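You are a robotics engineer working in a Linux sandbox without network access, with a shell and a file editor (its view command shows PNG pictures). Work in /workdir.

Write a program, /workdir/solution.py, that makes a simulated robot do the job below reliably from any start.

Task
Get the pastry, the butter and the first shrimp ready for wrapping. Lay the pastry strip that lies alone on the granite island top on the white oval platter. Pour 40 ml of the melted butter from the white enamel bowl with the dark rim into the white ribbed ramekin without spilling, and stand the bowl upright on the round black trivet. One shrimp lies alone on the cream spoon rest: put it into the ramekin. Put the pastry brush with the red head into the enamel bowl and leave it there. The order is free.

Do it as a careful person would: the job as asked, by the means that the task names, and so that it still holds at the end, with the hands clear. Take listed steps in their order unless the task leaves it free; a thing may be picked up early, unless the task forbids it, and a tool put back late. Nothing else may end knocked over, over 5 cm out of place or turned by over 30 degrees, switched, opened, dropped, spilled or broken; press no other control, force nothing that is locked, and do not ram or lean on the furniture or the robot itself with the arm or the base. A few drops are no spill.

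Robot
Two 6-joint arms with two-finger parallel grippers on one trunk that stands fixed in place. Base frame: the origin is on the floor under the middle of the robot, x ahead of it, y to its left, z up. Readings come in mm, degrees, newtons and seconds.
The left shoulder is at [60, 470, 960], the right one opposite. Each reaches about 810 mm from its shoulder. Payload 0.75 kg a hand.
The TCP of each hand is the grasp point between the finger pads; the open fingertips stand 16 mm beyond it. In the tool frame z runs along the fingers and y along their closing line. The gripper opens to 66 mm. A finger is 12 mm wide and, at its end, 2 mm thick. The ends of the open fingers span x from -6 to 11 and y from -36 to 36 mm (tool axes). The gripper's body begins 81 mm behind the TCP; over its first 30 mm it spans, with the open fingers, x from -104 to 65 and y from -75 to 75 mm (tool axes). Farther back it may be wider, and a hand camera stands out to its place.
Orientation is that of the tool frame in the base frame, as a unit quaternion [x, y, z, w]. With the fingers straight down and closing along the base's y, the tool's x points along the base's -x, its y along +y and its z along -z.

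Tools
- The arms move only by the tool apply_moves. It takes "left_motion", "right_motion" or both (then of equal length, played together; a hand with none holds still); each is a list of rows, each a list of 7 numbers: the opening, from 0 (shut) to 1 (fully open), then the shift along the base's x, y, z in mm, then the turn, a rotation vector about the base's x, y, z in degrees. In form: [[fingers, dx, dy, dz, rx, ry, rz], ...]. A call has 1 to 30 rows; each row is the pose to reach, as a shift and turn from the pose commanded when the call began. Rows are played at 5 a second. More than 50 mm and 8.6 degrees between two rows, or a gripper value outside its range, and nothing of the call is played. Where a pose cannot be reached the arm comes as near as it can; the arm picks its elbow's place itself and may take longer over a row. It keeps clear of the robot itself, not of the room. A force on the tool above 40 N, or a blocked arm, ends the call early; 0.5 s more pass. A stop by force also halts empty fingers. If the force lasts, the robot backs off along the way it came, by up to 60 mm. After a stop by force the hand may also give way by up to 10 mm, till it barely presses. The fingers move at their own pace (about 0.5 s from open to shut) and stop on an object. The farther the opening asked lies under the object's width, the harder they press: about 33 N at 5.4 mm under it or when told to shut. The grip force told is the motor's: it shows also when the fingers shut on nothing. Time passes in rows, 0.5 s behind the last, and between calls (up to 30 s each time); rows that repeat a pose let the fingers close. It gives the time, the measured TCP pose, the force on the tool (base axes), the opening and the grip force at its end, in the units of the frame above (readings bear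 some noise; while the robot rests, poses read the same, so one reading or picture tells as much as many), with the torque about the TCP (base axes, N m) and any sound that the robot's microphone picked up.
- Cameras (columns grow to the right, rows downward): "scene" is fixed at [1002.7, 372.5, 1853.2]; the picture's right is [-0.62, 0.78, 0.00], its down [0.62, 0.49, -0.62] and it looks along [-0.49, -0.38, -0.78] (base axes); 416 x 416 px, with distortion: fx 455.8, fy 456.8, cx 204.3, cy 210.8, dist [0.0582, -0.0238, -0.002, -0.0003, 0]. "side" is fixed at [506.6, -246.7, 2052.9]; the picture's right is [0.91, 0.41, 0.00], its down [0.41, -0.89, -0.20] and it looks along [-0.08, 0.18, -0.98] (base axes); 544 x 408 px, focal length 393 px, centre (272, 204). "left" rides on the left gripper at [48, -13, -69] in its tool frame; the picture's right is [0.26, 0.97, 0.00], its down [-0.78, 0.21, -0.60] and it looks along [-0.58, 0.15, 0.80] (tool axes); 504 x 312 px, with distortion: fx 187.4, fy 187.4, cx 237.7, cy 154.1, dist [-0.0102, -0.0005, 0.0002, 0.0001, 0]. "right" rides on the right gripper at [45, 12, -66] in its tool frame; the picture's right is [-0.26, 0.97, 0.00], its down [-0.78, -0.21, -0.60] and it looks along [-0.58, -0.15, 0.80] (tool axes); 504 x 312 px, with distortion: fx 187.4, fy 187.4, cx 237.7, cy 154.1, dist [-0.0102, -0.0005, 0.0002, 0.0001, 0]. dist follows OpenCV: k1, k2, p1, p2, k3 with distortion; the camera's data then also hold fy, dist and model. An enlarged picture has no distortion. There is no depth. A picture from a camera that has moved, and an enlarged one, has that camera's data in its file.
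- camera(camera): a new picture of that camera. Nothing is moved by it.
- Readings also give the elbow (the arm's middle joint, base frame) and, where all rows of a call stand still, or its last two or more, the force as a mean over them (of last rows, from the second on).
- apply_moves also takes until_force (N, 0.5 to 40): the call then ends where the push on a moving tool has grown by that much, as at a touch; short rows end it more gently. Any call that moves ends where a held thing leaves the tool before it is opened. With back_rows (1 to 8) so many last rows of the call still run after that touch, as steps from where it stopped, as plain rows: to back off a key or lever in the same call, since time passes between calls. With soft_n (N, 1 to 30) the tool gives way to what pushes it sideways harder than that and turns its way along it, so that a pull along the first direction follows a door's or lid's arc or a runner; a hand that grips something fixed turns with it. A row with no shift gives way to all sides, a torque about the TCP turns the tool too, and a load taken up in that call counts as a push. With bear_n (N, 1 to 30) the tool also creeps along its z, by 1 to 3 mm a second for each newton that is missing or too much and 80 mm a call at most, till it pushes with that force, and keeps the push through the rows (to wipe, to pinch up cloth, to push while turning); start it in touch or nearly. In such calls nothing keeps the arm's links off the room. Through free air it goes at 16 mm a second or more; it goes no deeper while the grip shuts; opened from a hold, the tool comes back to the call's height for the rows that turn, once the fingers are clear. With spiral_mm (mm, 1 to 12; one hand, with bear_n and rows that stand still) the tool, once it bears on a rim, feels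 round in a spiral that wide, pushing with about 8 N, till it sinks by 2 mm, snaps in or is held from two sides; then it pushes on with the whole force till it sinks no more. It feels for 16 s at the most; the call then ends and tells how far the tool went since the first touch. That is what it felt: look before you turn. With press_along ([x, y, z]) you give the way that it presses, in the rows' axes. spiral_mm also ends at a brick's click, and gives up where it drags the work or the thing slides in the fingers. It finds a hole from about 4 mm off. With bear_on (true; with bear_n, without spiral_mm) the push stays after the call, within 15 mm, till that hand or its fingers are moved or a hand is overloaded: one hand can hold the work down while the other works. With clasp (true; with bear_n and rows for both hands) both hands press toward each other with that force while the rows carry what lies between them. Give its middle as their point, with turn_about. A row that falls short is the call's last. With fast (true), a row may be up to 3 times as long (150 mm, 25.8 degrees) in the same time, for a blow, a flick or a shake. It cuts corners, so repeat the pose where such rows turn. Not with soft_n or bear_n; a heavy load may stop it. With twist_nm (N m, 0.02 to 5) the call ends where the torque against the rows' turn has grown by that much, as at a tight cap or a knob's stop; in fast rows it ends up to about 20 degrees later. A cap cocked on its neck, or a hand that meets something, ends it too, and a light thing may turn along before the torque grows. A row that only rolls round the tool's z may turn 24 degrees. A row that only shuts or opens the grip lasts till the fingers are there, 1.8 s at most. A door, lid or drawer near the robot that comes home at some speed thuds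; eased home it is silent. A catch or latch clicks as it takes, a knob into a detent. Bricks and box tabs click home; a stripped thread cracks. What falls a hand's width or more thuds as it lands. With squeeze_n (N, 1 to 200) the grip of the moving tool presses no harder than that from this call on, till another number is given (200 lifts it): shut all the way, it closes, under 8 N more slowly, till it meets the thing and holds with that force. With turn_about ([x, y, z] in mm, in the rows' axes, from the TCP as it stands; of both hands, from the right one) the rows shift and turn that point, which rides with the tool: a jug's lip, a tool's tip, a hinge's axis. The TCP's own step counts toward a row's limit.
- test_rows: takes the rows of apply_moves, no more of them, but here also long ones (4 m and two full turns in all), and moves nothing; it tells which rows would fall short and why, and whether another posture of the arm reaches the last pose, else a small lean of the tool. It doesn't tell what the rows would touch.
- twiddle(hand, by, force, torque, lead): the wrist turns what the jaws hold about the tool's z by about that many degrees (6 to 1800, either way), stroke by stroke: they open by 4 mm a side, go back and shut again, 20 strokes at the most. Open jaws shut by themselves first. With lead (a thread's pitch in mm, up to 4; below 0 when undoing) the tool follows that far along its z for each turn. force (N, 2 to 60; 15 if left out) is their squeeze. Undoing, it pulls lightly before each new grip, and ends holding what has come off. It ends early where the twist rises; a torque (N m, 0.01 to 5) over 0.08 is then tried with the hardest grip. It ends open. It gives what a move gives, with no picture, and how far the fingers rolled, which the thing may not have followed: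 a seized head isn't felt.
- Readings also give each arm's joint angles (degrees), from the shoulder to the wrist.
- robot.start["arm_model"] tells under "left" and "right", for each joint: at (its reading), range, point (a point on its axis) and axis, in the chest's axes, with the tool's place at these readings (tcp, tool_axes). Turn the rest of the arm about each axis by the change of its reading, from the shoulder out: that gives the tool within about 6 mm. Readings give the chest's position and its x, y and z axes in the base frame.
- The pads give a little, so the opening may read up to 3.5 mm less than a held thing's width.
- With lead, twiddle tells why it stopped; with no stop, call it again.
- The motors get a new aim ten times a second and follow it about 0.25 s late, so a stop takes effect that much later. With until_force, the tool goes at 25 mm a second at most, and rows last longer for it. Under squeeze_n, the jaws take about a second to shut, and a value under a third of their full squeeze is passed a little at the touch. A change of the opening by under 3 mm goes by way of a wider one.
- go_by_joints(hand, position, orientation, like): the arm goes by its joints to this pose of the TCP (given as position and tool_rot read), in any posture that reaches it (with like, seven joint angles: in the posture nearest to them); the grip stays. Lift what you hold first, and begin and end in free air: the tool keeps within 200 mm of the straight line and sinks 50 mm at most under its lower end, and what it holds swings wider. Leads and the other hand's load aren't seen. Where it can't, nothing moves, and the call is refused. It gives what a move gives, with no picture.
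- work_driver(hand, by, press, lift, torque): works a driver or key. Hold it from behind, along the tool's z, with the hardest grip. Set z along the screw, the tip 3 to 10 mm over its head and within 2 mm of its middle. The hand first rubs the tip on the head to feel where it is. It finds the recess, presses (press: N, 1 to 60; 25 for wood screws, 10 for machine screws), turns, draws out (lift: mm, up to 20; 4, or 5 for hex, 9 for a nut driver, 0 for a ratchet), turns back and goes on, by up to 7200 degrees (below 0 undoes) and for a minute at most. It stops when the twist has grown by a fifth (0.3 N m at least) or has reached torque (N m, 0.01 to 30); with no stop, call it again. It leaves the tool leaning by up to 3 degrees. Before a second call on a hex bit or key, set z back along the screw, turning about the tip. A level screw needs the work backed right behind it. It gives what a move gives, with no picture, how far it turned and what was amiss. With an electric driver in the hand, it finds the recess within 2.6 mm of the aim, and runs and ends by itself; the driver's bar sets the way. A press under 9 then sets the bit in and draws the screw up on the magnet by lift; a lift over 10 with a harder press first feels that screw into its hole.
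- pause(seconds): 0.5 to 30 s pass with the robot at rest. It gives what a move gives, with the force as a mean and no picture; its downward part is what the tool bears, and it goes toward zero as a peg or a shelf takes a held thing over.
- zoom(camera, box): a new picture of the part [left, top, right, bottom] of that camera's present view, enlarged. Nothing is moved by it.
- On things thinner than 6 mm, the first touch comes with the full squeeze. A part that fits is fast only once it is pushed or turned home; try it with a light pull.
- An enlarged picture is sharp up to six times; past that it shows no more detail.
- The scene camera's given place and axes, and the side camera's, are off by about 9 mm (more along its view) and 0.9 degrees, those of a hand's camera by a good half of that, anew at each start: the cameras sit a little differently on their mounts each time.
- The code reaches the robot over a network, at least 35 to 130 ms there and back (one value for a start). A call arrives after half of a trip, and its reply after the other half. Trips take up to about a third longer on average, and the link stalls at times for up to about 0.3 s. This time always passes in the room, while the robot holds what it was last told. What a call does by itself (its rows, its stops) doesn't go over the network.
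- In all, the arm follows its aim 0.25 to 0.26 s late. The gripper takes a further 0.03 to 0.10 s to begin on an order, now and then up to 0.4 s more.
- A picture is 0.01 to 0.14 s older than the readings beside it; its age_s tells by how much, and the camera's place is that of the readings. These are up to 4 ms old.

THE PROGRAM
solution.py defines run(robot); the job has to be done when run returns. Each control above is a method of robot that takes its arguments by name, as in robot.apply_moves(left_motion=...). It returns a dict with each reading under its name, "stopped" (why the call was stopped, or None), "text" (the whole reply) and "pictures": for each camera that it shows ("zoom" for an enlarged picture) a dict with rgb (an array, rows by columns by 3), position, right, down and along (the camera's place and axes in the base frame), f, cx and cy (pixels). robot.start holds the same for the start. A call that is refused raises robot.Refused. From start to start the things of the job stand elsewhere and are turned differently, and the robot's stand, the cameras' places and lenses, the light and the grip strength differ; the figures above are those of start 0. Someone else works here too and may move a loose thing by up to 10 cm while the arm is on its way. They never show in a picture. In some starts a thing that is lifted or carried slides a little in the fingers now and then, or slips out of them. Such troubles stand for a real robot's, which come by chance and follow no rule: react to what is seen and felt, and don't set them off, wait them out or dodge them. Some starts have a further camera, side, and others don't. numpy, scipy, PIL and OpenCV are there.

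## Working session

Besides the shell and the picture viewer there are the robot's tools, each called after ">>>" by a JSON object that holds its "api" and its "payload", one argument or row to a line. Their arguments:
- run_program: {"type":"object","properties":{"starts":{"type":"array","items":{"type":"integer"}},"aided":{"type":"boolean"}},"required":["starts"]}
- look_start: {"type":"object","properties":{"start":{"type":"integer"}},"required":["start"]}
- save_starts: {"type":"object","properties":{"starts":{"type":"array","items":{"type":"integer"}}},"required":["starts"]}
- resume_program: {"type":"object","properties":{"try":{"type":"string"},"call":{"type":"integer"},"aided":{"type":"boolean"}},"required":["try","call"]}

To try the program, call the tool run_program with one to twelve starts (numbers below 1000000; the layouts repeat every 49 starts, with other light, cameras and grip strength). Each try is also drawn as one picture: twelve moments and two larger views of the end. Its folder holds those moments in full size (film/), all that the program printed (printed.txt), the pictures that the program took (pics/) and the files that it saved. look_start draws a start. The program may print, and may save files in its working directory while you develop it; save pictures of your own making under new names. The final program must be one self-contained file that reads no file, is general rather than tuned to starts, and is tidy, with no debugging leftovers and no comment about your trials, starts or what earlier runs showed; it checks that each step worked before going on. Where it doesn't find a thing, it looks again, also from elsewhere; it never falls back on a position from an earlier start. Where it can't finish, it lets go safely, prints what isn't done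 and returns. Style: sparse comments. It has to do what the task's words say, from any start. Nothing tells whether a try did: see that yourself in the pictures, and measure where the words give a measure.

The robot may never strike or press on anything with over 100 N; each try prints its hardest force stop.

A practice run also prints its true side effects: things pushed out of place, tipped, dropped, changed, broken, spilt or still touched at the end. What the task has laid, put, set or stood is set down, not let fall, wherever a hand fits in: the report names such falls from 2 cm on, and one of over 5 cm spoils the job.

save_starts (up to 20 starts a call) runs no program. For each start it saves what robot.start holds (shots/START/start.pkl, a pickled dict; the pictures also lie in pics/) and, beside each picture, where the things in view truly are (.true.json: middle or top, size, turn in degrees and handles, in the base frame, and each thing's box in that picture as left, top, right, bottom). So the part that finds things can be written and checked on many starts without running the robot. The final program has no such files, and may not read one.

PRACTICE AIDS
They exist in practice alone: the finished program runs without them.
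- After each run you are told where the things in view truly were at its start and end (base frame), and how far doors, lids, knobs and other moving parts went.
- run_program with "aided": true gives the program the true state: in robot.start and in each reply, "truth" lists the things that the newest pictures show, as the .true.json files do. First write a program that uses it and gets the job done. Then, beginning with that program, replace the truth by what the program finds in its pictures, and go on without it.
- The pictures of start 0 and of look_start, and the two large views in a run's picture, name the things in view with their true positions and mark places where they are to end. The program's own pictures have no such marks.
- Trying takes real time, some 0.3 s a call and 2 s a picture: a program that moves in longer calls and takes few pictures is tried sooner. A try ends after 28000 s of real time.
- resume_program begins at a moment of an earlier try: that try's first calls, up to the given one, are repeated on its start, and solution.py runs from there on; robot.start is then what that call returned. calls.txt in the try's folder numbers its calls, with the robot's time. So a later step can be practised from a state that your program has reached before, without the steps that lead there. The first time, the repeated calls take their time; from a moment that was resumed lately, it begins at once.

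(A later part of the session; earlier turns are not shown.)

```bash
cd /workdir && ls && wc -l src/*.py dev/*.py && cat mk.sh && ls runs | tail -20
```

```text
__pycache__
dev
mk.sh
mont.py
old
pics
runs
shots
solution.py
src
start0
tools_mont.py
tools_tab.py
    89 src/a_head.py
    52 src/b_kin.py
   132 src/c_room.py
   235 src/d_view.py
   227 src/e_sight.py
   277 src/f_rig.py
   289 src/g_plan.py
   165 src/h_scene.py
   279 src/i_job.py
    38 dev/base.py
    18 dev/carve.py
    17 dev/carve2.py
    44 dev/common.py
    62 dev/dry.py
    17 dev/ds.py
     5 dev/ed.py
    30 dev/fake.py
    32 dev/lib.py
    91 dev/log.py
    31 dev/p1.py
    20 dev/p2.py
    24 dev/p3.py
    28 dev/p4.py
    12 dev/p5.py
    18 dev/p6.py
     9 dev/p7.py
    18 dev/p8.py
    10 dev/t1.py
     9 dev/t10.py
     9 dev/t11.py
     5 dev/t12.py
    13 dev/t13.py
    21 dev/t14.py
    14 dev/t15.py
    21 dev/t16.py
    32 dev/t17.py
    12 dev/t18.py
    22 dev/t19.py
    48 dev/t2.py
    24 dev/t20.py
    15 dev/t21.py
     6 dev/t22.py
    17 dev/t23.py
    39 dev/t3.py
    20 dev/t4.py
    12 dev/t5.py
    24 dev/t6.py
    12 dev/t7.py
    22 dev/t8.py
    34 dev/t9.py
    10 dev/truthworld.py
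    58 dev/v0.py
     6 dev/v1.py
     8 dev/v10.py
    12 dev/v2.py
     9 dev/v3.py
    13 dev/v4.py
     6 dev/v5.py
    15 dev/v6.py
    12 dev/v7.py
     2 dev/v8.py
    13 dev/v9.py
    75 dev/x1.py
    58 dev/x2.py
    62 dev/x3.py
    17 dev/x4.py
  3076 total
#!/bin/sh
# mk.sh [extra files]: solution.py = src + extras
cat /workdir/src/[a-z]_*.py "$@" > /workdir/solution.py; python3 -m py_compile /workdir/solution.py
010_start5
010_start8
011_start100
011_start102
011_start104
011_start109
011_start112
011_start118
011_start122
011_start129
011_start131
011_start138
011_start140
011_start145
012_start1
012_start3
012_start4
012_start5
012_start6
012_start8
```

```bash
cd /workdir && cat src/a_head.py src/b_kin.py src/c_room.py src/d_view.py
```

```text
"""Lays the pastry on the platter, pours the butter, puts shrimp and brush in their places.

Units are mm and degrees, in the base frame. Poses are 4 x 4 matrices.
"""
import collections
import contextlib
import copy
import itertools

import cv2
import numpy as np
from scipy.optimize import least_squares
from scipy.spatial import cKDTree
from scipy.spatial.transform import Rotation

HANDS = ("left", "right")
TOP = 914.0  # height of the island top
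MIDDLE = np.array([500.0, -70.0, TOP])  # of the part of it that the arms reach
UP = np.array([0.0, 0.0, 1.0])


class Failed(Exception):
    """A step that cannot be completed."""


def unit(v):
    return v / np.linalg.norm(v, axis=-1, keepdims=True)


def heading(angle):
    a = np.radians(angle)
    return np.stack([np.cos(a), np.sin(a), 0 * a], -1)


def bearing(v):
    return np.degrees(np.arctan2(v[..., 1], v[..., 0]))


def wrap(angle):
    return (angle + 180) % 360 - 180


def spin(axis, angle):
    """Rotation matrices about a base axis, for any array of angles."""
    a = np.radians(np.asarray(angle, float))
    i, j = (axis + 1) % 3, (axis + 2) % 3
    R = np.zeros(a.shape + (3, 3))
    R[..., axis, axis] = 1
    R[..., i, i] = R[..., j, j] = np.cos(a)
    R[..., j, i], R[..., i, j] = np.sin(a), -np.sin(a)
    return R


def turn(vector):
    return Rotation.from_rotvec(vector, degrees=True).as_matrix()


def turn_between(R0, R1):
    return Rotation.from_matrix(R1 @ np.swapaxes(R0, -1, -2)).as_rotvec(degrees=True)


def pose(p, R=np.eye(3)):
    p = np.asarray(p, float)
    T = np.zeros(np.broadcast_shapes(p.shape[:-1], R.shape[:-2]) + (4, 4))
    T[..., :3, :3], T[..., :3, 3], T[..., 3, 3] = R, p, 1
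    return T


def nudge(x):
    return pose(x[:3], turn(x[3:]))


def shifted(T, v):
    return pose(v) @ T


def carry(T, points):
    return points @ np.swapaxes(T[..., :3, :3], -1, -2) + T[..., None, :3, 3]


def blend(T0, T1, steps):
    s = np.asarray(steps, float)[:, None]
    return pose(T0[:3, 3] + s * (T1[:3, 3] - T0[:3, 3]),
                turn(s * turn_between(T0[:3, :3], T1[:3, :3])) @ T0[:3, :3])


def attitude(azimuth, lean, roll=0.0):
    """Fingers leaning from straight down toward the azimuth, then rolled about themselves."""
    return spin(2, azimuth) @ spin(1, 180 - np.asarray(lean, float)) @ spin(2, roll)


# ---------------------------------------------------------------- kinematics

SHOULDER = {"left": np.array([60.0, 470, 960]), "right": np.array([60.0, -470, 960])}
MIRROR = {"left": np.array([-1, 1, 1, -1, 1, -1]), "right": np.ones(6)}
UPPER, FORE, WRIST, CRANK = 305.85, 300.0, 200.0, 11.23
JOINT_LOW = np.array([-170, -100, 19, -165, 12, -168])
JOINT_HIGH = np.array([170, 68.5, 170, 165, 123, 168])


def skeleton(hand, q):
    """Elbow, wrist and tool pose at the joint angles q."""
    q = np.asarray(q, float)
    base = spin(2, q[..., 0])
    fore = base @ spin(1, q[..., 1] + q[..., 2])
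    R = fore @ spin(2, q[..., 3]) @ spin(1, q[..., 4]) @ spin(2, q[..., 5])
    elbow = SHOULDER[hand] + UPPER * (base @ spin(1, q[..., 1] + CRANK))[..., 2]
    wrist = elbow + FORE * fore[..., 2]
    return elbow, wrist, pose(wrist + WRIST * R[..., 2], R)


def forward(hand, q):
    return skeleton(hand, q)[2]


def inverse(hand, T):
    """Elbow-up joint angles; a pose out of reach gives a straight elbow."""
    w = T[..., :3, 3] - WRIST * T[..., :3, 2] - SHOULDER[hand]
    span = np.linalg.norm(w, axis=-1)
    bend = np.arccos(np.clip((span ** 2 - UPPER ** 2 - FORE ** 2) / (2 * UPPER * FORE), -1, 1))
    tilt = np.arccos(w[..., 2] / span) - np.arctan2(FORE * np.sin(bend), UPPER + FORE * np.cos(bend))
    q = [bearing(w), np.degrees(tilt) - CRANK, np.degrees(bend) + CRANK]
    M = np.swapaxes(spin(2, q[0]) @ spin(1, q[1] + q[2]), -1, -2) @ T[..., :3, :3]
    q += [np.degrees(np.arctan2(M[..., 1, 2], M[..., 0, 2])),
          np.degrees(np.arccos(np.clip(M[..., 2, 2], -1, 1))),
          np.degrees(np.arctan2(M[..., 2, 1], -M[..., 2, 0]))]
    return np.stack(q, -1)


def joint_room(q):
    return np.minimum(q - JOINT_LOW, JOINT_HIGH - q).min(-1)


def raised(hand, q, height):
    """The joint angles after the shoulder alone has lifted the hand by about that much."""
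    reach = np.linalg.norm((forward(hand, q)[..., :3, 3] - SHOULDER[hand])[..., :2], axis=-1)
    return q - np.degrees(height / reach)[..., None] * [0, 1, 0, 0, 0, 0]


def above(hand, T, height):
    return forward(hand, raised(hand, inverse(hand, T), height))


# ---------------------------------------------------------------- shapes and clearances

class Turned:
    """A solid of revolution, given by its (radius, height) outline; squash narrows it along y."""

    def __init__(self, outline, squash=1.0):
        self.outline, self.squash = np.array(outline, float), squash
        image = np.ones((720, 560), np.uint8)
        cv2.fillPoly(image, [np.round(2 * self.outline + [0, 200]).astype(np.int32)], 0)
        outside, inside = (cv2.distanceTransform(i, cv2.DIST_L2, 5) for i in (image, 1 - image))
        self.table = (outside - inside) / 2

    def distance(self, p):
        r = np.hypot(p[..., 0], p[..., 1] / self.squash)
        rows, columns = np.clip(2 * p[..., 2] + 200.5, 0, 719), np.minimum(2 * r + 0.5, 559)
        return self.table[rows.astype(int), columns.astype(int)] * self.squash ** 0.3

    def skin(self):
        return np.concatenate([ring(r, z, 24) for r, z in self.outline if r]) * [1, self.squash, 1]


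class Block:
    def __init__(self, low, high):
        self.low, self.high = np.array(low, np.float32), np.array(high, np.float32)

    def distance(self, p):
        out = np.maximum(self.low - p, p - self.high)
        return np.linalg.norm(np.maximum(out, 0), axis=-1) + np.minimum(out.max(-1), 0)

    def skin(self):
        return np.array(list(itertools.product(*zip(self.low, self.high))), float)


class Solid:
    """A thing's parts; seat is their frame within the thing's frame."""

    def __init__(self, *parts, seat=np.eye(4)):
        self.parts, self.seat = parts, seat
        self.skins = [carry(seat, part.skin()) for part in parts]
        self.skin = np.concatenate(self.skins)

    def distance(self, points, T):
        T = (T @ self.seat).astype(np.float32)
        local = (points.astype(np.float32) - T[:3, 3]) @ T[:3, :3]
        return np.min([part.distance(local) for part in self.parts], 0)


def ring(radius, z, count=72):
    return radius * heading(np.arange(count) * 360 / count) + [0, 0, z]


BOWL_RIM, BOWL_HEIGHT, BOWL_FLARE = 79.0, 76.0, 13.0
RAMEKIN_RADIUS, RAMEKIN_HEIGHT, RAMEKIN_BORE, RAMEKIN_FLOOR = 45.0, 46.5, 39.0, 8.5
PLATTER_LENGTH, PLATTER_OVAL, PLATTER_HEIGHT, PLATTER_FLOOR = 150.0, 0.69, 28.0, 6.0
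TRIVET_RADIUS, TRIVET_HEIGHT = 90.0, 18.0
DISH_RADIUS, DISH_DEPTH, DISH_SEAT = 47.0, 12.5, pose([0, 0, 24], spin(1, -16.6))
BRUSH_LENGTH, BRUSH_HEIGHT = 103.0, 11.0
BOARD_HEIGHT = 38.0

SHAPES = {
    "bowl": Solid(Turned([(0, 0), (40, 0), (51, 11), (60, 24), (68.5, 41), (73, 61), (81, 73), (81, 78), (76, 78),
                          (70, 61), (65, 41), (57, 25), (48, 13), (38, 4), (0, 4)])),
    "ramekin": Solid(Turned([(0, 0), (45, 0), (45, 46.5), (40, 46.5), (39, 8.5), (0, 8.5)])),
    "platter": Solid(Turned([(0, 0), (105, 0), (150, 24), (150, 28), (146, 28), (103, 6), (0, 6)], PLATTER_OVAL)),
    "trivet": Solid(Turned([(0, 0), (90, 0), (90, 18), (0, 18)])),
    "rest": Solid(Turned([(0, -16), (29, -16), (47.5, -2), (47.5, 0.5), (44.5, 0.5), (28, -12.5), (0, -12.5)]),
                  Block((45, -14, -6), (115, 14, 2)), seat=DISH_SEAT),
    "shrimp": Solid(Block((-29, -22, -7), (8, -3, 7)), Block((2, -8, -7), (21, 33, 7))),
    "brush": Solid(Block((-103, -10, 0), (45, 10, 11)), Block((45, -18, 0), (103, 18, 11))),
    "board": Solid(Block((0, 0, 0), (400, 620, BOARD_HEIGHT))),
}


def finger_points(width):
    """Points along the edges of each of the two fingers, in the tool frame."""
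    z = np.r_[16:-44:-3.5, -48:-72:-6]
    low, high, thick = (np.interp(-z, [-16, 20, 55], v) for v in ([-4, -14, -27], [9, 18, 29], [2, 16, 31]))
    middle = (low + high) / 2
    edges = [(low, 0), (middle, 0), (high, 0), (low, thick), (middle, thick), (high, thick)]
    return [np.concatenate([np.c_[x, side * (width / 2 + t + 0 * z), z] for x, t in edges]) for side in (-1, 1)]


def body_balls(hand):
    """Balls (x, y, z, radius) that fill the gripper's body and its two camera mounts."""
    y = np.linspace(-69, 69, 13)
    rail = [np.c_[np.interp(abs(y), [15, 69], x), y, 0 * y + z, 0 * y + 8]
            for z, ends in ((-77, ([-16, -14], [0, 0], [15, 12])), (-89, ([-31, -16], [28, 14])),
                            (-98, ([-32, -14], [20, 12]))) for x in ends]
    side = 12.5 if hand == "right" else -12.5
    others = [(52, side, -81, 15), (38, side, -87, 8), (-97, -9, -114, 22), (-97, 9, -114, 22), (-76, -9, -122, 20),
              (-76, 9, -122, 20), (-50, 0, -124, 18)] + [(-3, 0, z, 34) for z in range(-120, -201, -20)]
    return np.concatenate(rail + [others])


BODY = {hand: body_balls(hand) for hand in HANDS}


def link_points(start, end, count):
    return start[..., None, :] + np.linspace(0, 1, count)[:, None] * (end - start)[..., None, :]


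def arm_balls(hand, T):
    """Centres and radii of balls that fill the forearm and the gripper's body."""
    elbow, wrist, _ = skeleton(hand, inverse(hand, T))
    return (np.concatenate([carry(T, BODY[hand][:, :3]), link_points(wrist, elbow, 12)], -2),
            np.r_[BODY[hand][:, 3], [32] * 12])


def clearance(points, places, radii=0.0):
    """The least distance of each set of points or balls from the placed things."""
    least = np.full(points.shape[:-2], 60.0)
    for name, T in places.items():
        least = np.minimum(least, (SHAPES[name].distance(points, T) - radii).min(-1))
    return least


def without(places, *names):
    return {name: place for name, place in places.items() if name not in names}


def only(places, *names):
    return {name: place for name, place in places.items() if name in names}


def ground(points, places):
    """The height of the surface on which a thing would lie at each of the points."""
    height, flat = np.full(points.shape[:-1], TOP), points[..., None, :] * [1, 1, 0]
    for z in TOP + np.arange(0.5, BOARD_HEIGHT):
        height[clearance(flat + z * UP, only(places, "platter", "trivet", "board")) < 0] = z + 0.5
    return height


# ---------------------------------------------------------------- pictures

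class View:
    """A picture with its camera; T is the camera's pose (right, down, along)."""

    def __init__(self, picture, name):
        self.name, self.rgb = name, np.ascontiguousarray(picture["rgb"])
        u, _, vt = np.linalg.svd(np.array([picture[k] for k in ("right", "down", "along")], float).T)
        self.told = pose(picture["position"], u @ vt)
        self.T = self.told
        self.f = np.array([picture["f"], picture.get("fy", picture["f"])], float)
        self.centre = np.array([picture["cx"], picture["cy"]], float) - 0.5
        self.dist = np.array(picture.get("dist", np.zeros(5)), float)
        self.size = np.array(self.rgb.shape[1::-1])
        self.q, self.hidden, self.colours = None, np.zeros(self.rgb.shape[:2], np.uint8), None

    @property
    def eye(self):
        return self.T[:3, 3]

    def rays(self, points):
        d = (points - self.eye) @ self.T[:3, :3]
        return d[..., :2] / np.maximum(d[..., 2:], 1e-3)

    def project(self, points):
        n = np.clip(self.rays(points), -3, 3)
        x, y = n[..., 0], n[..., 1]
        k1, k2, p1, p2, k3 = self.dist
        r = np.minimum(x * x + y * y, 3)
        return self.centre + self.f * np.stack([x * k + 2 * p1 * x * y + p2 * (r + 2 * x * x),
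                                                y * k + 2 * p2 * x * y + p1 * (r + 2 * y * y)], -1)

    def sample(self, points, image=None):
        """The picture's values at a grid of points, and which of them it shows."""
        u = self.project(points).astype(np.float32)
        inside = ((u > 1) & (u < self.size - 2)).all(-1)
        inside &= cv2.remap(self.hidden, u[..., 0], u[..., 1], cv2.INTER_NEAREST) == 0
        return cv2.remap(self.rgb if image is None else image, u[..., 0], u[..., 1], cv2.INTER_LINEAR), inside

    def pixel_size(self, points):
        return ((points - self.eye) @ self.T[:3, 2]) / self.f[0]

    def coarseness(self, points):
        """The length on a level surface that one pixel covers."""
        d = self.eye - points
        return self.pixel_size(points) * np.linalg.norm(d, axis=-1) / np.maximum(d[..., 2], 1)

    def mask_hull(self, points):
        points = points[self.pixel_size(points) * self.f[0] > 6]
        if len(points):
            hull = cv2.convexHull(self.project(points).astype(np.int32))
            cv2.fillConvexPoly(self.hidden, hull, 1)
            cv2.polylines(self.hidden, [hull], True, 1, int(np.clip(3 / self.pixel_size(points).mean(), 1, 40)))

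    def cover(self, name, T):
        """Marks the pixels that a thing covers."""
        for skin in SHAPES[name].skins:
            self.mask_hull(carry(T, skin))

    def apart_from(self, places):
        view = copy.copy(self)
        view.hidden = self.hidden.copy()
        for name, T in places.items():
            view.cover(name, T)
        return view

    def hide(self, hand, T, width):
        """Marks the pixels that an arm covers."""
        for finger in finger_points(width):
            self.mask_hull(carry(T, finger))
        if hand != self.name:
            centres, radii = arm_balls(hand, T)
            centres, radii = np.r_[centres, link_points(centres[-1], SHOULDER[hand], 8)], np.r_[radii, [55] * 8]
            for u, size, radius in zip(self.project(centres), self.pixel_size(centres), radii):
                if size * self.f[0] > 2 * radius:
                    cv2.circle(self.hidden, (int(u[0]), int(u[1])), int((radius + 5) / size), 1, -1)

    def tints(self, points):
        """Lightness, red over green and green over blue, as logarithms, at a grid of points."""
        if self.colours is None:
            size = (self.eye[2] - TOP) / self.f[0]
            r, g, b = np.log(blur(self.rgb, np.clip(0.4 / size, 0.4, 3)) + 4).transpose(2, 0, 1)
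            self.colours = np.dstack([(r + g + b) / 3, r - g, g - b])
        return self.sample(points, self.colours)


def on_plane(T, rays, z=TOP):
    d = np.c_[rays, np.ones(len(rays))] @ T[:3, :3].T
    return T[:3, 3] + d * ((z - T[2, 3]) / d[:, 2])[:, None]


class Grid:
    """A level raster: rows run along x, columns along y."""

    def __init__(self, low, high, step):
        self.low, self.step = np.array(low[:2], float), step
        self.xy = np.stack(np.meshgrid(np.arange(low[0], high[0], step), np.arange(low[1], high[1], step),
                                       indexing="ij"), -1)
        self.shape = self.xy.shape[:2]

    def at(self, z):
        return np.dstack([self.xy, np.full(self.shape, z)])

    def place(self, cells, z=TOP):
        xy = self.low + self.step * np.asarray(cells, float)
        return np.concatenate([xy, np.full(xy.shape[:-1] + (1,), z)], -1)

    def mosaic(self, views, z=TOP):
        image, shown = np.zeros(self.shape + (3,), np.uint8), np.zeros(self.shape, bool)
        points = self.at(z)
        for view in views:
            part, inside = view.sample(points)
            image[inside] = part[inside]
            shown |= inside
        return image, shown


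def blur(image, sigma):
    return cv2.GaussianBlur(np.asarray(image, np.float32), (0, 0), sigma)


def disc(radius):
    return cv2.getStructuringElement(cv2.MORPH_ELLIPSE, (2 * int(radius) + 1,) * 2)


# ---------------------------------------------------------------- calibration on the granite's pattern

ISLAND = Grid((200, -750), (860, 620), 1.5)


def speckle(image, shown):
    grey, weight = np.log(image.mean(2) + 12) * shown, shown.astype(np.float32)
    fine, coarse = (blur(grey, s) / np.maximum(blur(weight, s), 1e-3) for s in (1, 5))
    return (fine - coarse) * weight


def peak_offset(a, b, c):
    return (a - c) / (2 * (a - 2 * b + c) - 1e-9)


def match_patches(a, shown_a, b, shown_b, reach, spacing, tolerance, half=11):
    """Pairs of places on the top that show the same patch of stone in two rasters."""
    whole = cv2.erode(shown_a.astype(np.uint8), np.ones((2 * half + 1,) * 2, np.uint8), borderValue=0)
    pairs = []
    for i, j in np.argwhere((whole & shown_b)[::spacing, ::spacing]) * spacing:
        patch = a[i - half:i + half + 1, j - half:j + half + 1]
        weak, strong = np.linalg.eigvalsh(np.cov(np.reshape(np.gradient(patch), (2, -1))))
        if patch.std() < 0.03 or weak < 0.15 * strong:
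            continue
        i0, j0 = max(0, i - half - reach), max(0, j - half - reach)
        fit = cv2.matchTemplate(b[i0:i + half + reach + 1, j0:j + half + reach + 1], patch, cv2.TM_CCOEFF_NORMED)
        y, x = np.unravel_index(fit.argmax(), fit.shape)
        if fit[y, x] > 0.6 and 0 < y < fit.shape[0] - 1 and 0 < x < fit.shape[1] - 1:
            pairs.append([[i, j], [i0 + half + y + peak_offset(*fit[y - 1:y + 2, x]),
                                   j0 + half + x + peak_offset(*fit[y, x - 1:x + 2])]])
    if len(pairs) < 15:
        return None
    here, there = ISLAND.place(pairs).transpose(1, 0, 2)
    mask = cv2.findHomography(here[:, :2], there[:, :2], cv2.RANSAC, tolerance, maxIters=4000)[1]
    if mask is None or mask.sum() < 15:
        return None
    return here[mask.ravel() > 0], there[mask.ravel() > 0]


def tie(views, chart, reference, rough):
    """Rays of one camera and of the reference camera that meet on the top."""
    view = views[0]
    for reach, spacing, tolerance in [(50, 14, 4.0), (5, 12, 1.5)] if rough else [(5, 12, 1.0)]:
        image, shown = ISLAND.mosaic(views)
        points = ISLAND.at(TOP)
        slant = np.linalg.norm(points - view.eye, axis=-1) / (view.eye[2] - TOP)
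        shown &= view.pixel_size(points) * slant < 4.5
        pairs = match_patches(speckle(image, shown), shown, *chart, reach, spacing, tolerance)
        if pairs is None:
            return None
        rays, start = view.rays(pairs[0]), view.T

        def misfit(x):
            return np.r_[(on_plane(start @ nudge(x), rays) - pairs[1])[:, :2].ravel(), x / 20]

        moved = start @ nudge(least_squares(misfit, np.zeros(6), loss="soft_l1").x)
        for each in views:
            each.T = moved
    keep = np.linspace(0, len(rays) - 1, min(len(rays), 50 if view.q is not None else 200)).astype(int)
    return view, rays[keep], reference.rays(pairs[1])[keep]


class Calibration:
    """The joints' zero errors and the errors of every camera's mount."""

    def __init__(self, fixed):
        self.mount = {name: np.zeros(6) for name in (*fixed, *HANDS)}
        self.zero = {hand: np.zeros(6) for hand in HANDS}

    def correction(self, hand, q):
        """Turns a pose as read at the joint angles q into the true one."""
        return forward(hand, q + self.zero[hand]) @ np.linalg.inv(forward(hand, q))

    def camera_pose(self, view):
        T = view.told @ nudge(self.mount[view.name])
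        return T if view.q is None else self.correction(view.name, view.q) @ T

    def fit(self, fixed, shots):
        """fixed: the tiles of each fixed camera; shots: pictures of the hands' cameras."""
        names = sorted(fixed, key=lambda name: -unit(fixed[name][0].eye - MIDDLE)[2])
        tiles = fixed[names[0]]
        others = [fixed[name] for name in names[1:]] + [[shot] for shot in shots]
        arrays = list(self.mount.values()) + list(self.zero.values())
        spread = np.concatenate([[7, 7, 7, .6, .6, .6]] * len(fixed) + [[4, 4, 4, .35, .35, .35]] * 2
                                + [[.7, .4, .5, 2.5, 2, 2.5]] * 2)

        def assign(x):
            for array, values in zip(arrays, x.reshape(-1, 6)):
                array[:] = values

        def misfit(x):
            assign(x)
            reference, parts = self.camera_pose(tiles[0]), [x / spread]
            for view, rays, known in ties:
                T, spots = self.camera_pose(view), on_plane(reference, known)
                d = (spots - T[:3, 3]) @ T[:3, :3]
                parts.append(((d[:, :2] / d[:, 2:] - rays) / (0.0005 if view.q is None else 0.004)).ravel())
            return np.concatenate(parts)

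        for rough in (True, False):
            image, shown = ISLAND.mosaic(tiles)
            chart = speckle(image, shown), shown
            ties = [t for t in (tie(views, chart, tiles[0], rough) for views in others) if t]
            assign(least_squares(misfit, np.concatenate(arrays), loss="soft_l1", f_scale=2, x_scale=spread).x)
            for view in itertools.chain(tiles, *others):
                view.T = self.camera_pose(view)
        return {hand: sum(t[0].name == hand for t in ties) for hand in HANDS}
```

```bash
cd /workdir && cat src/e_sight.py
```

```text
# ---------------------------------------------------------------- finding things by their outlines

LIGHTER, DARKER = np.array([8.0, 0, 0]), np.array([-4.0, 0, 0])
REDDER, GREYER = np.array([0, 4.0, -1.5]), np.array([0, -12.0, -16])
BLACKER, WOODIER, CREAMIER = np.array([-1.0, -4, -4]), np.array([0, 4.0, 6]), np.array([0, -26.0, 20])
SLIDES, TURNS, TILTS = [50, 50, 0, 0, 0, 0], [50, 50, 0, 0, 0, 20], [12, 12, 12, 8, 8, 0]


def edges(line, colour):
    """Rows of point, direction and colour for a line that has more of that colour on its left."""
    return np.c_[line, unit(np.gradient(np.asarray(line, float), axis=0)), np.tile(colour, (len(line), 1))]


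def band(spine, half_width, colour):
    """The two long edges of a band that has more of that colour than its surroundings."""
    side = unit(np.cross(np.gradient(spine, axis=0), UP)) * np.reshape(half_width, (-1, 1))
    return np.r_[edges(spine + side, colour), edges((spine - side)[::-1], colour)]


def patches(more, less, colour):
    """Rows of two points, the first of which has more of that colour."""
    return np.c_[more, less, np.tile(colour, (len(more), 1))]


def resampled(line, count):
    line = np.asarray(line, float)
    run = np.r_[0, np.cumsum(np.linalg.norm(np.diff(line, axis=0), axis=1))]
    return np.stack([np.interp(np.linspace(0, run[-1], count), run, c) for c in line.T], -1)


class Outline:
    """How a thing looks in its own frame, the turns to try and how freely it can shift and turn."""

    def __init__(self, lines, areas=(), turns=(0,), freedom=SLIDES):
        self.points, self.tangents, self.colours = np.split(np.concatenate(lines), 3, axis=1)
        self.normals = unit(np.cross(self.tangents, UP))
        pairs = np.concatenate([np.c_[self.points - 2.2 * self.normals, self.points + 2.2 * self.normals, self.colours],
                                *areas])
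        self.pairs, self.contrasts = pairs[:, :6].reshape(-1, 2, 3), pairs[:, 6:]
        self.turns, self.freedom = turns, freedom
        self.radius = np.linalg.norm(self.pairs[..., :2], axis=-1).max()

    def candidates(self, views, ground, reach, count=4, step=2.0):
        """The poses on the plane ground, within reach of its origin, that suit the pictures best."""
        margin = int(self.radius / step) + 2
        grid = Grid(-np.array(reach) - margin * step, np.array(reach) + margin * step, step)
        rows, columns = np.array(grid.shape) - 2 * margin
        heights = self.pairs[..., 2].mean(1)
        layers, which = np.unique(np.c_[np.round((heights - heights[0]) / 4) * 4 + heights[0], self.contrasts],
                                  axis=0, return_inverse=True)
        totals, seen = np.zeros((len(self.turns), rows, columns), np.float32), np.ones((rows, columns))
        offsets = np.round(self.pairs @ np.swapaxes(spin(2, self.turns), 1, 2)[:, None] / step).astype(int) + margin
        for group in cameras(views):
            for k, (z, *colour) in enumerate(layers):
                tints = tint_map(group, carry(ground, grid.at(z)))
                image = (tints @ colour).astype(np.float32)
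                if np.isnan(image).all():
                    break
                seen += blur(np.isfinite(image), margin / 2)[margin:-margin, margin:-margin] / len(layers)
                for total, pairs in zip(totals, offsets[:, which.ravel() == k]):
                    for (i, j, _), (m, n, _) in pairs:
                        rise = image[i:i + rows, j:j + columns] - image[m:m + rows, n:n + columns]
                        total += np.clip(cv2.patchNaNs(rise, 0), -1, 1)
        best = totals.max(0) / np.sqrt(seen)
        for _ in range(count):
            i, j = np.unravel_index(best.argmax(), best.shape)
            yield ground @ pose(grid.place([i + margin, j + margin], 0), spin(2, self.turns[totals[:, i, j].argmax()]))
            cv2.circle(best, (int(j), int(i)), 8, 0, -1)

    def nearest_edges(self, view, T, reach):
        """Which edges the picture shows near their expected place, and the planes of sight through them."""
        points, normals = carry(T, self.points), self.normals @ T[:3, :3].T
        shifts, t = np.arange(-reach - 5, reach + 5.1, 0.5), np.arange(-5, 5.1, 0.5)
        tints, shown = view.tints(points[:, None] + shifts[:, None] * normals[:, None])
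        kernel = -t * np.exp(-(t / np.clip(0.6 * view.pixel_size(points).mean(), 1, 2)) ** 2 / 2)
        rise = cv2.filter2D((tints * self.colours[:, None]).sum(-1), -1, kernel[None] / kernel[t < 0].sum())
        k = (rise * np.exp(-(shifts / reach) ** 2))[:, 10:-10].argmax(1) + 10
        a, b, c = (rise[range(len(k)), k + d] for d in (-1, 0, 1))
        found = points + normals * (shifts[k] + np.clip(peak_offset(a, b, c), -1, 1) / 2)[:, None]
        across, size = unit(np.cross(self.tangents @ T[:3, :3].T, found - view.eye)), view.pixel_size(found)
        good = shown.all(1) & (b > 0.4) & (size < 3.5 * abs((across * normals).sum(1)))
        across /= np.hypot(0.5, 0.5 * size)[:, None] * (1.5 if view.q is None else 1)
        return np.flatnonzero(good), across[good], (across * found).sum(1)[good]

    def refine(self, views, start, freedom=None, reaches=(5, 3, 2)):
        """Fits the pose to the edges that the pictures show."""
        freedom, T, x = np.array(freedom or self.freedom), start, np.zeros(6)

        def misfit(x):
            return np.r_[(planes * carry(start @ nudge(x * freedom), self.points[index])).sum(1) - offsets, x]

        for reach in reaches:
            index, planes, offsets = map(np.concatenate, zip(*(self.nearest_edges(view, T, reach) for view in views)))
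            x = least_squares(misfit, x, loss="cauchy", f_scale=1.5, max_nfev=15).x
            T = start @ nudge(x * freedom)
        return T

    def support(self, views, T):
        """The share of the outline that the pictures bear out, less what they contradict; and the share in sight."""
        points, total, count = carry(T, self.pairs), 0, 0
        for view in views:
            tints, shown = view.tints(points)
            weight = shown.all(1) * np.clip(4 - view.coarseness(points[:, 0]), 0, 2)
            total += weight * np.clip(((tints[:, 0] - tints[:, 1]) * self.contrasts).sum(1), -1, 1)
            count += weight
        return (total / np.maximum(count, 1e-3)).mean(), np.mean(count > 0)

    def find(self, views, ground, reach):
        """The likeliest poses, each with its support and the share of it that is in sight."""
        poses = [self.refine(views, T) for T in self.candidates(views, ground, reach)]
        return sorted(((T, *self.support(views, T)) for T in poses), key=lambda found: -found[1])


def tint_map(views, points):
    """The tints at a grid of points, from the pictures of one camera; NaN where they show nothing clearly."""
    image = np.full(points.shape, np.nan, np.float32)
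    for view in views:
        tints, shown = view.tints(points)
        shown &= view.coarseness(points) < 3.5
        image[shown] = tints[shown]
    return image


def brush_outline():
    def line(a, b, count):
        return np.linspace([*a, 7], [*b, 7], count)

    head = line((52, 0), (96, 0), 8)
    lines = [band(line((48, 0), (99, 0), 8), 18.5, REDDER), edges(line((103, -14), (103, 14), 6), REDDER),
             edges(line((44, 10), (44, -10), 8), REDDER), edges(line((-104, 5), (-104, -5), 3), WOODIER),
             band(line((-95, 0), (20, 0), 14), np.interp(range(14), [7, 13], [9.5, 11.5]), WOODIER)]
    return Outline(lines, [patches(head, head + [0, y, 0], REDDER / 2) for y in (-26, 26)], range(0, 360, 3), TURNS)


def rest_outline():
    rim, inner, outer = (carry(DISH_SEAT, ring(r, -0.5, 48)[3:-2]) for r in (DISH_RADIUS, 41, 56))
    handle = carry(DISH_SEAT, np.linspace([54, 0, 0], [80, 0, 0], 8))
    return Outline([edges(rim, LIGHTER), band(handle, 13, LIGHTER)], [patches(inner[::2], outer[::2], CREAMIER)],
                   range(-30, 31, 6), TURNS)


def shrimp_outline():
    side = unit(np.cross(np.gradient(SHRIMP, axis=0), UP))
    cap = SHRIMP[0] + heading(np.linspace(130, 230, 5)) * [8, 11, 0]
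    return Outline([band(SHRIMP, SHRIMP_WIDTH / 2, GREYER), edges(cap, GREYER)],
                   [patches(SHRIMP, SHRIMP + s * (SHRIMP_WIDTH[:, None] / 2 + 4) * side, GREYER) for s in (-1, 1)],
                   range(0, 360, 8), TURNS)


SHRIMP = resampled(np.c_[[-23, -14, -4, 5, 11, 13, 12, 8, 3], [-14.5, -14, -12, -8, 0, 9, 18, 27, 32], [0] * 9], 14)
SHRIMP_WIDTH = np.interp(range(14), [0, 2, 5, 11, 13], [21, 24, 22, 17, 11])
OUTLINES = {
    "bowl": Outline([edges(ring(77, 76, 48), -DARKER), edges(ring(81.5, 75, 48), DARKER)]),
    "ramekin": Outline([edges(ring(40.5, 46.5, 36), -LIGHTER), edges(ring(45, 46, 36), LIGHTER)],
                       [patches(ring(30, 46.5, 18), ring(58, 46.5, 18), GREYER / 2)]),
    "trivet": Outline([edges(ring(TRIVET_RADIUS, 14), BLACKER)], [patches(ring(86, 17, 36), ring(99, 17, 36), BLACKER)]),
    "platter": Outline([edges(ring(PLATTER_LENGTH, 27) * [1, PLATTER_OVAL, 1], LIGHTER)], (), range(0, 180, 6), TURNS),
    "rest": rest_outline(),
    "brush": brush_outline(),
    "shrimp": shrimp_outline(),
}
SHRIMP_MIDDLE = np.array([-8.0, 6, 0])  # of the smallest circle round it


# ---------------------------------------------------------------- finding things by their colour

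def cameras(views):
    """The pictures, grouped by the place that they were taken from."""
    return [list(group) for _, group in itertools.groupby(views, lambda view: tuple(view.eye))]


def largest_patch(mask, gap_cells):
    mask = cv2.morphologyEx(mask.astype(np.uint8), cv2.MORPH_OPEN, disc(2))
    count, labels, sizes, _ = cv2.connectedComponentsWithStats(cv2.dilate(mask, disc(gap_cells)))
    return (mask > 0) & (labels == 1 + sizes[1:, cv2.CC_STAT_AREA].argmax()) if count > 1 else mask > 0


def pastry_in(views, points, stone):
    """Which of a grid of points some picture shows as pastry, and which it shows at all."""
    pastry, shown = np.zeros((2, *points.shape[:2]), bool)
    for group in cameras(views):
        _, red, green = np.moveaxis(tint_map(group, points) - stone[group[0].name], -1, 0)
        yellow = blur(np.nan_to_num(green - 1.3 * red), 1)
        pastry |= (yellow > 0.055) & (green > 0) & (green < 0.25) & (red < 0.05)
        shown |= np.isfinite(red)
    return pastry, shown


def long_axis(points):
    return np.append(np.linalg.eigh(np.cov(points[:, :2].T))[1][:, 1], 0)


def strip_ends(points, inset):
    """Poses on the strip that far from each of its ends, with x running along it."""
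    run = points @ long_axis(points)
    for end in points[[run.argmin(), run.argmax()]]:
        near = part = points[np.linalg.norm(points - end, axis=1) < 100]
        for _ in range(3):
            axis = long_axis(part)
            axis *= np.sign(axis @ (part.mean(0) - end))
            depth = near @ axis - np.percentile(near @ axis, 1)
            part = near[depth < 75]
        yield pose(near[abs(depth - inset) < 10].mean(0), spin(2, bearing(axis)))


def find_board(view, stone):
    """The cutting board, by the corner at which it comes nearest to the robot's right."""
    grid = Grid((500, -700), (1000, 500), 4.0)
    tints, shown = view.tints(grid.at(TOP + BOARD_HEIGHT))
    wood = largest_patch(shown & (blur(tints[..., 2] - stone[2], 1) > 0.2), 0)
    if wood.sum() * grid.step ** 2 > 30000:
        return pose(np.percentile(grid.at(TOP)[wood], 0.5, axis=0))


def butter_volume(view, ramekin):
    """Millilitres in the ramekin, from the height at which its far wall turns yellow."""
    T = OUTLINES["ramekin"].refine([view], ramekin, [2, 2, 0.5, 0, 0, 0])
    z = np.arange(38, 5, -0.1)
    wall = (RAMEKIN_BORE - 1) * heading(bearing(T[:3, 3] - view.eye) + np.arange(-60, 61, 2.0))
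    yellow = np.median(view.tints(carry(T, wall + z[:, None, None] * UP))[0] @ [-0.2, -1.3, 1], axis=1)
    wet = yellow - np.median(yellow[:50]) > 0.16
    return max(ML_PER_MM * (z[wet.argmax()] - DRY_LEVEL), 0) if wet.any() else 0.0


ML_PER_MM, DRY_LEVEL = np.pi * RAMEKIN_BORE ** 2 / 1000, 9.0
```

```bash
cd /workdir && cat src/f_rig.py
```

```text
# ---------------------------------------------------------------- motion

FULL_OPENING = 66.0
PARK = np.array([-20.0, -15, 90, 0, 100, 0])
STATIONS = np.array([[2, 1, 77, 0, 102, 0], [-1, 4, 85, 24, 83, -2], [20, 17, 60, 0, 87, 110], [21, 25, 56, 0, 54, 150],
                     [16, 17, 66, -26, 81, 60], [24, -5, 90, 0, 90, -70], [36, 20, 54, 0, 96, -20]], float)
CARRY_HEIGHT = TOP + 61  # of a carried thing's lowest point
SLACK = np.array([0.09, 0.13, 0.13, 0.25, 0.2, 0.3])  # a joint does not turn back for less


class Rig:
    """The robot with its two arms and its cameras."""

    def __init__(self, robot):
        self.robot, self.reply = robot, robot.start
        self.places = {}  # the poses of the things that stand on the top
        self.first = {name: View(picture, name) for name, picture in robot.start["pictures"].items()}
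        self.fixed = [name for name in self.first if name not in HANDS]
        self.calibration = Calibration(self.fixed)
        self.arms = {hand: Arm(self, hand) for hand in HANDS}

    @property
    def safe(self):
        """The height above which empty hands travel."""
        return max([TOP + 125] + [carry(T, SHAPES[name].skin)[:, 2].max() + 30 for name, T in self.places.items()])

    def call(self, control, **arguments):
        try:
            return getattr(self.robot, control)(**arguments)
        except self.robot.Refused as refusal:
            raise Failed(str(refusal)) from None

    def wait(self, seconds):
        self.reply = self.call("pause", seconds=seconds)

    def play(self, aims, **options):
        """Plays one row for each set of commanded joint angles."""
        count = max(len(q) for q in aims.values())
        for first in range(0, count, 30):
            index = np.arange(first, min(first + 30, count))
            rows = {arm: np.asarray(q)[np.minimum(index, len(q) - 1)] for arm, q in aims.items()}
            self.reply = self.call("apply_moves", **{arm.hand + "_motion": arm.motion(q) for arm, q in rows.items()},
                                   **options)
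            reason = self.reply["stopped"]
            for arm, q in rows.items():
                arm.aim, arm.commanded = (arm.q, arm.told) if reason else (q[-1], forward(arm.hand, q[-1]))
            if reason:
                raise Failed(reason)

    def sweep(self, stations):
        """Pictures of the hands' cameras from poses that both arms take as mirror images."""
        shots = []
        for q in stations:
            goals = {arm: q * MIRROR[hand] for hand, arm in self.arms.items()}
            self.play({arm: np.r_[arm.between(arm.aim, goal), [goal]] for arm, goal in goals.items()})
            shots += [self.snap(hand) for hand in HANDS]
        return shots

    def placed(self, view):
        """Gives a view its true pose and marks what the arms hide in it."""
        view.q = self.arms[view.name].q if view.name in HANDS else None
        view.T, view.hidden = self.calibration.camera_pose(view), np.zeros_like(view.hidden)
        for arm in self.arms.values():
            view.hide(arm.hand, arm.tool, arm.width)
        return view

    def loads(self):
        return {arm.load: arm.tool @ arm.held for arm in self.arms.values() if arm.load in SHAPES}

    def snap(self, name, box=None):
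        if box is None:
            return self.placed(View(self.call("camera", camera=name)["pictures"][name], name))
        return self.placed(View(self.call("zoom", camera=name, box=[int(v) for v in box])["pictures"]["zoom"], name))

    def look(self, name, point, radius):
        """An enlarged picture of the surroundings of a point, if that camera sees some of them."""
        view = copy.copy(self.first[name])
        if name in HANDS:
            view.told = self.arms[name].told @ self.arms[name].mount
        u, size = self.placed(view).project(point), view.pixel_size(point)
        around = point + np.array([ring(share * radius, 0, 12) for share in (0.3, 0.7)])
        if size * view.f[0] < 60 or view.sample(around)[1].mean() < 0.2:
            return None
        half = max(radius / size, 20)
        return self.snap(name, [*np.maximum(u - half, 0), *np.minimum(u + half, view.size)])

    def views(self, point, radius):
        return [view for view in (self.look(name, point, radius) for name in self.first) if view]

    def tiles(self, name):
        """Enlarged pictures of a fixed camera that together cover the arms' part of the top."""
        view = self.first[name]
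        u = view.project(Grid((250, -660), (781, 521), 20).at(TOP).reshape(-1, 3))
        u = u[((u > 0) & (u < view.size)).all(1)]
        zoom = np.clip(view.pixel_size(MIDDLE) / 1.3, 1, 6)
        counts = np.ceil(np.ptp(u, axis=0) / view.size * zoom).astype(int)
        size = np.ptp(u, axis=0) / counts
        corners = [u.min(0) + size * cell for cell in np.ndindex(*counts)]
        return [self.snap(name, [*np.maximum(low - 2, 0), *np.minimum(low + size + 2, view.size)])
                for low in corners if ((u >= low) & (u <= low + size)).all(1).sum() >= 15]


class Arm:
    """One arm. Its soft joints trail their aim, by an amount that depends on the way they turn."""

    def __init__(self, rig, hand):
        self.rig, self.hand = rig, hand
        self.opening, self.squeeze = 1.0, 200
        self.load, self.held = None, None  # the name of what it holds, and its pose in the tool frame
        self.aim, self.commanded = self.q, self.told
        self.mount = np.linalg.inv(self.told) @ rig.first[hand].told
        self.way, self.bias = np.zeros(6, int), np.zeros((2, 6))

    @property
    def other(self):
        return self.rig.arms[HANDS[self.hand == "left"]]

    @property
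    def q(self):
        return np.delete(self.rig.reply[self.hand + "_joint angles"], 2) * MIRROR[self.hand]

    @property
    def told(self):
        reply = self.rig.reply
        return pose(reply[self.hand + "_position"], Rotation.from_quat(reply[self.hand + "_tool_rot"]).as_matrix())

    @property
    def tool(self):
        return self.rig.calibration.correction(self.hand, self.q) @ self.told

    @property
    def width(self):
        return self.rig.reply[self.hand + "_gripper_width"]

    def joints(self, T):
        return inverse(self.hand, T) - self.rig.calibration.zero[self.hand]

    def poses(self, q):
        return forward(self.hand, q + self.rig.calibration.zero[self.hand])

    def lag(self, q):
        """Aim less reading, for joints that turn down (first row) and up (second row)."""
        reach = np.hypot(*(skeleton(self.hand, q)[1] - SHOULDER[self.hand])[:2])
        return self.bias + [[-0.15, 0.3 - 0.0061 * reach, -0.9, -0.3, -0.45, -0.3], [0.15, -0.55, 0.1, 0.3, 0.1, 0.3]]

    def motion(self, aims):
        T, T0 = forward(self.hand, aims), self.commanded
        return np.c_[np.full(len(T), self.opening), T[:, :3, 3] - T0[:3, 3],
                     turn_between(T0[:3, :3], T[:, :3, :3])].tolist()

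    def jump(self, q):
        T = forward(self.hand, q)
        self.rig.reply = self.rig.call("go_by_joints", hand=self.hand, position=T[:3, 3].tolist(),
                                       orientation=Rotation.from_matrix(T[:3, :3]).as_quat().tolist(),
                                       like=np.insert(q * MIRROR[self.hand], 2, 0).tolist())
        self.aim, self.commanded = np.array(q, float), T

    def between(self, q0, q1, step=45.0):
        """Rows along the straight line in joint space, none longer than step."""
        for count in itertools.count(1):
            q = np.linspace(q0, q1, count + 1)
            T = forward(self.hand, q)
            if (np.linalg.norm(np.diff(T[:, :3, 3], axis=0), axis=1).max() < step and
                    np.linalg.norm(turn_between(T[:-1, :3, :3], T[1:, :3, :3]), axis=1).max() < min(8.2, step / 3)):
                return q[1:]

    def aims(self, path, hold):
        """The aims that make the readings follow a path of joint angles."""
        at, aims = self.q, [self.aim]
        for q in path:
            moves = abs(q - at) > np.where((q > at) == self.way, 0.06, SLACK)
            way = np.where(moves, q > at, self.way).astype(int)
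            lag = self.lag(q)[way, range(6)]
            if (way != self.way)[:3].any() and abs(q - at).max() < 4:
                aims.extend(self.between(aims[-1], np.where(moves, at + lag, aims[-1])))
            aims.extend(self.between(aims[-1], np.where(moves, q + lag, aims[-1])))
            at, self.way = np.where(moves, q, at), way
        return np.array(aims[1:] + aims[-1:] * hold)

    def follow(self, path, hold=2):
        """Plays a path of joint angles and learns from the lag at its end."""
        aims = self.aims(path, hold)
        moved = abs(aims - self.aim).max(0) > 0
        self.rig.play({self: aims}, squeeze_n=self.squeeze)
        error = self.aim - self.q - self.lag(self.q)[self.way, range(6)]
        self.bias[self.way, range(6)] += 0.7 * np.clip(error, -1.5, 1.5) * moved

    def settle(self, T, tolerance=1.3):
        for _ in range(3):
            if gap(self.tool, T) > tolerance:
                self.follow([self.joints(T)], hold=1)

    def trace(self, poses, rows=10):
        """Follows a list of tool poses, taking readings every few rows."""
        self.make_way(poses)
        path = self.joints(poses)
        for part in np.array_split(path, -(-len(path) // rows)):
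            self.follow(part)

    def glide(self, T, step=8.0):
        """A straight move of the tool."""
        angle = np.linalg.norm(turn_between(self.tool[:3, :3], T[:3, :3]))
        count = int(max(np.linalg.norm(T[:3, 3] - self.tool[:3, 3]), 3 * angle) / step) + 1
        self.trace(blend(self.tool, T, np.arange(1, count + 1) / count))

    def move(self, q, step=35.0):
        self.follow(self.between(self.q, q, step))

    def lift(self, height, step=12.0):
        self.make_way(self.poses(raised(self.hand, self.q, np.array([height]))))
        self.move(raised(self.hand, self.q, height), step)

    def lower(self, z):
        """Lets the shoulder down till the TCP is at height z or the hand meets something; gives the height reached."""
        self.follow([raised(self.hand, self.q, -4.0)], hold=1)
        heights, sent = [self.tool[2, 3]], []
        while heights[-1] > z + 0.6:
            sent.append(np.clip((heights[-1] - z) / 3, min(heights[-1] - z + 0.2, 3), 5))
            self.rig.play({self: [raised(self.hand, self.aim, -sent[-1])] * 2}, squeeze_n=self.squeeze)
            heights.append(self.tool[2, 3])
            if any(sum(sent[-n:]) - (heights[-n - 1] - heights[-1]) > 3.3 for n in (1, 2, 3)[:len(sent)]):
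                break
        return heights[-1]

    def burden(self):
        """Points of the load, in the tool frame."""
        return carry(self.held, SHAPES[self.load].skin) if self.load in SHAPES else np.zeros((1, 3))

    def lowest(self, q):
        """The height of the lowest part of the hand or its load."""
        balls = np.r_[BODY[self.hand], [(0, y, 16, 10) for y in (-33, 33)], np.pad(self.burden(), ((0, 0), (0, 1)))]
        height = (carry(self.poses(q), balls[:, :3])[..., 2] - balls[:, 3]).min(-1)
        return height - (STRIP_LENGTH - STRIP_HOLD - 20) * (self.load == "strip")

    def route(self, goal):
        """A path to above the joint angles goal; a load is kept as low as the things on the way allow."""
        line = np.r_[[self.q], self.between(self.q, goal, 12 if self.load else 35)]
        lowest = TOP + 20 if self.load == "ramekin" else CARRY_HEIGHT
        for floor in np.linspace(lowest, self.rig.safe, 6) if self.load else [self.rig.safe]:
            path = raised(self.hand, line, np.maximum(floor - self.lowest(line), 0))
            T = self.poses(path)
            if min(spare(self.hand, T, self.width, self.rig.places).min(),
                   clearance(carry(T, self.burden()), self.rig.places).min()) > 11:
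                break
        return np.r_[self.between(self.q, path[0], 8 if self.load else 20), path[1:]]

    def travel(self, goal):
        """Goes to above the joint angles goal."""
        self.make_way(self.poses(np.r_[self.route(goal), [goal]]))
        self.follow(self.route(goal))

    def make_way(self, poses):
        """Withdraws whichever hand is free if these poses come near the other arm."""
        if self.other.gap_to(poses).min() < 25:
            (self if self.other.load else self.other).park()

    def park(self):
        self.follow(self.route(PARK * MIRROR[self.hand]))

    def hull(self, T):
        return np.concatenate([arm_balls(self.hand, T)[0][:, ::2], T[:, None, :3, 3], carry(T, self.burden()[::5])], 1)

    def gap_to(self, T, own=None):
        """The distance of the other arm, at each of the tool poses T, from this one (or from its poses own)."""
        mine = self.hull(self.tool[None] if own is None else own)
        return cKDTree(mine.reshape(-1, 3)).query(self.other.hull(T))[0].min(1) - 75

    def set_fingers(self, width, squeeze=200):
        self.opening, self.squeeze = width / FULL_OPENING, squeeze
        self.rig.play({self: [self.aim] * 3}, squeeze_n=squeeze)


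def gap(T0, T1):
    """How far two poses lie apart; a degree counts as 1.5 mm."""
    return np.hypot(np.linalg.norm(T0[:3, 3] - T1[:3, 3]), 1.5 * np.linalg.norm(turn_between(T0[:3, :3], T1[:3, :3])))
```

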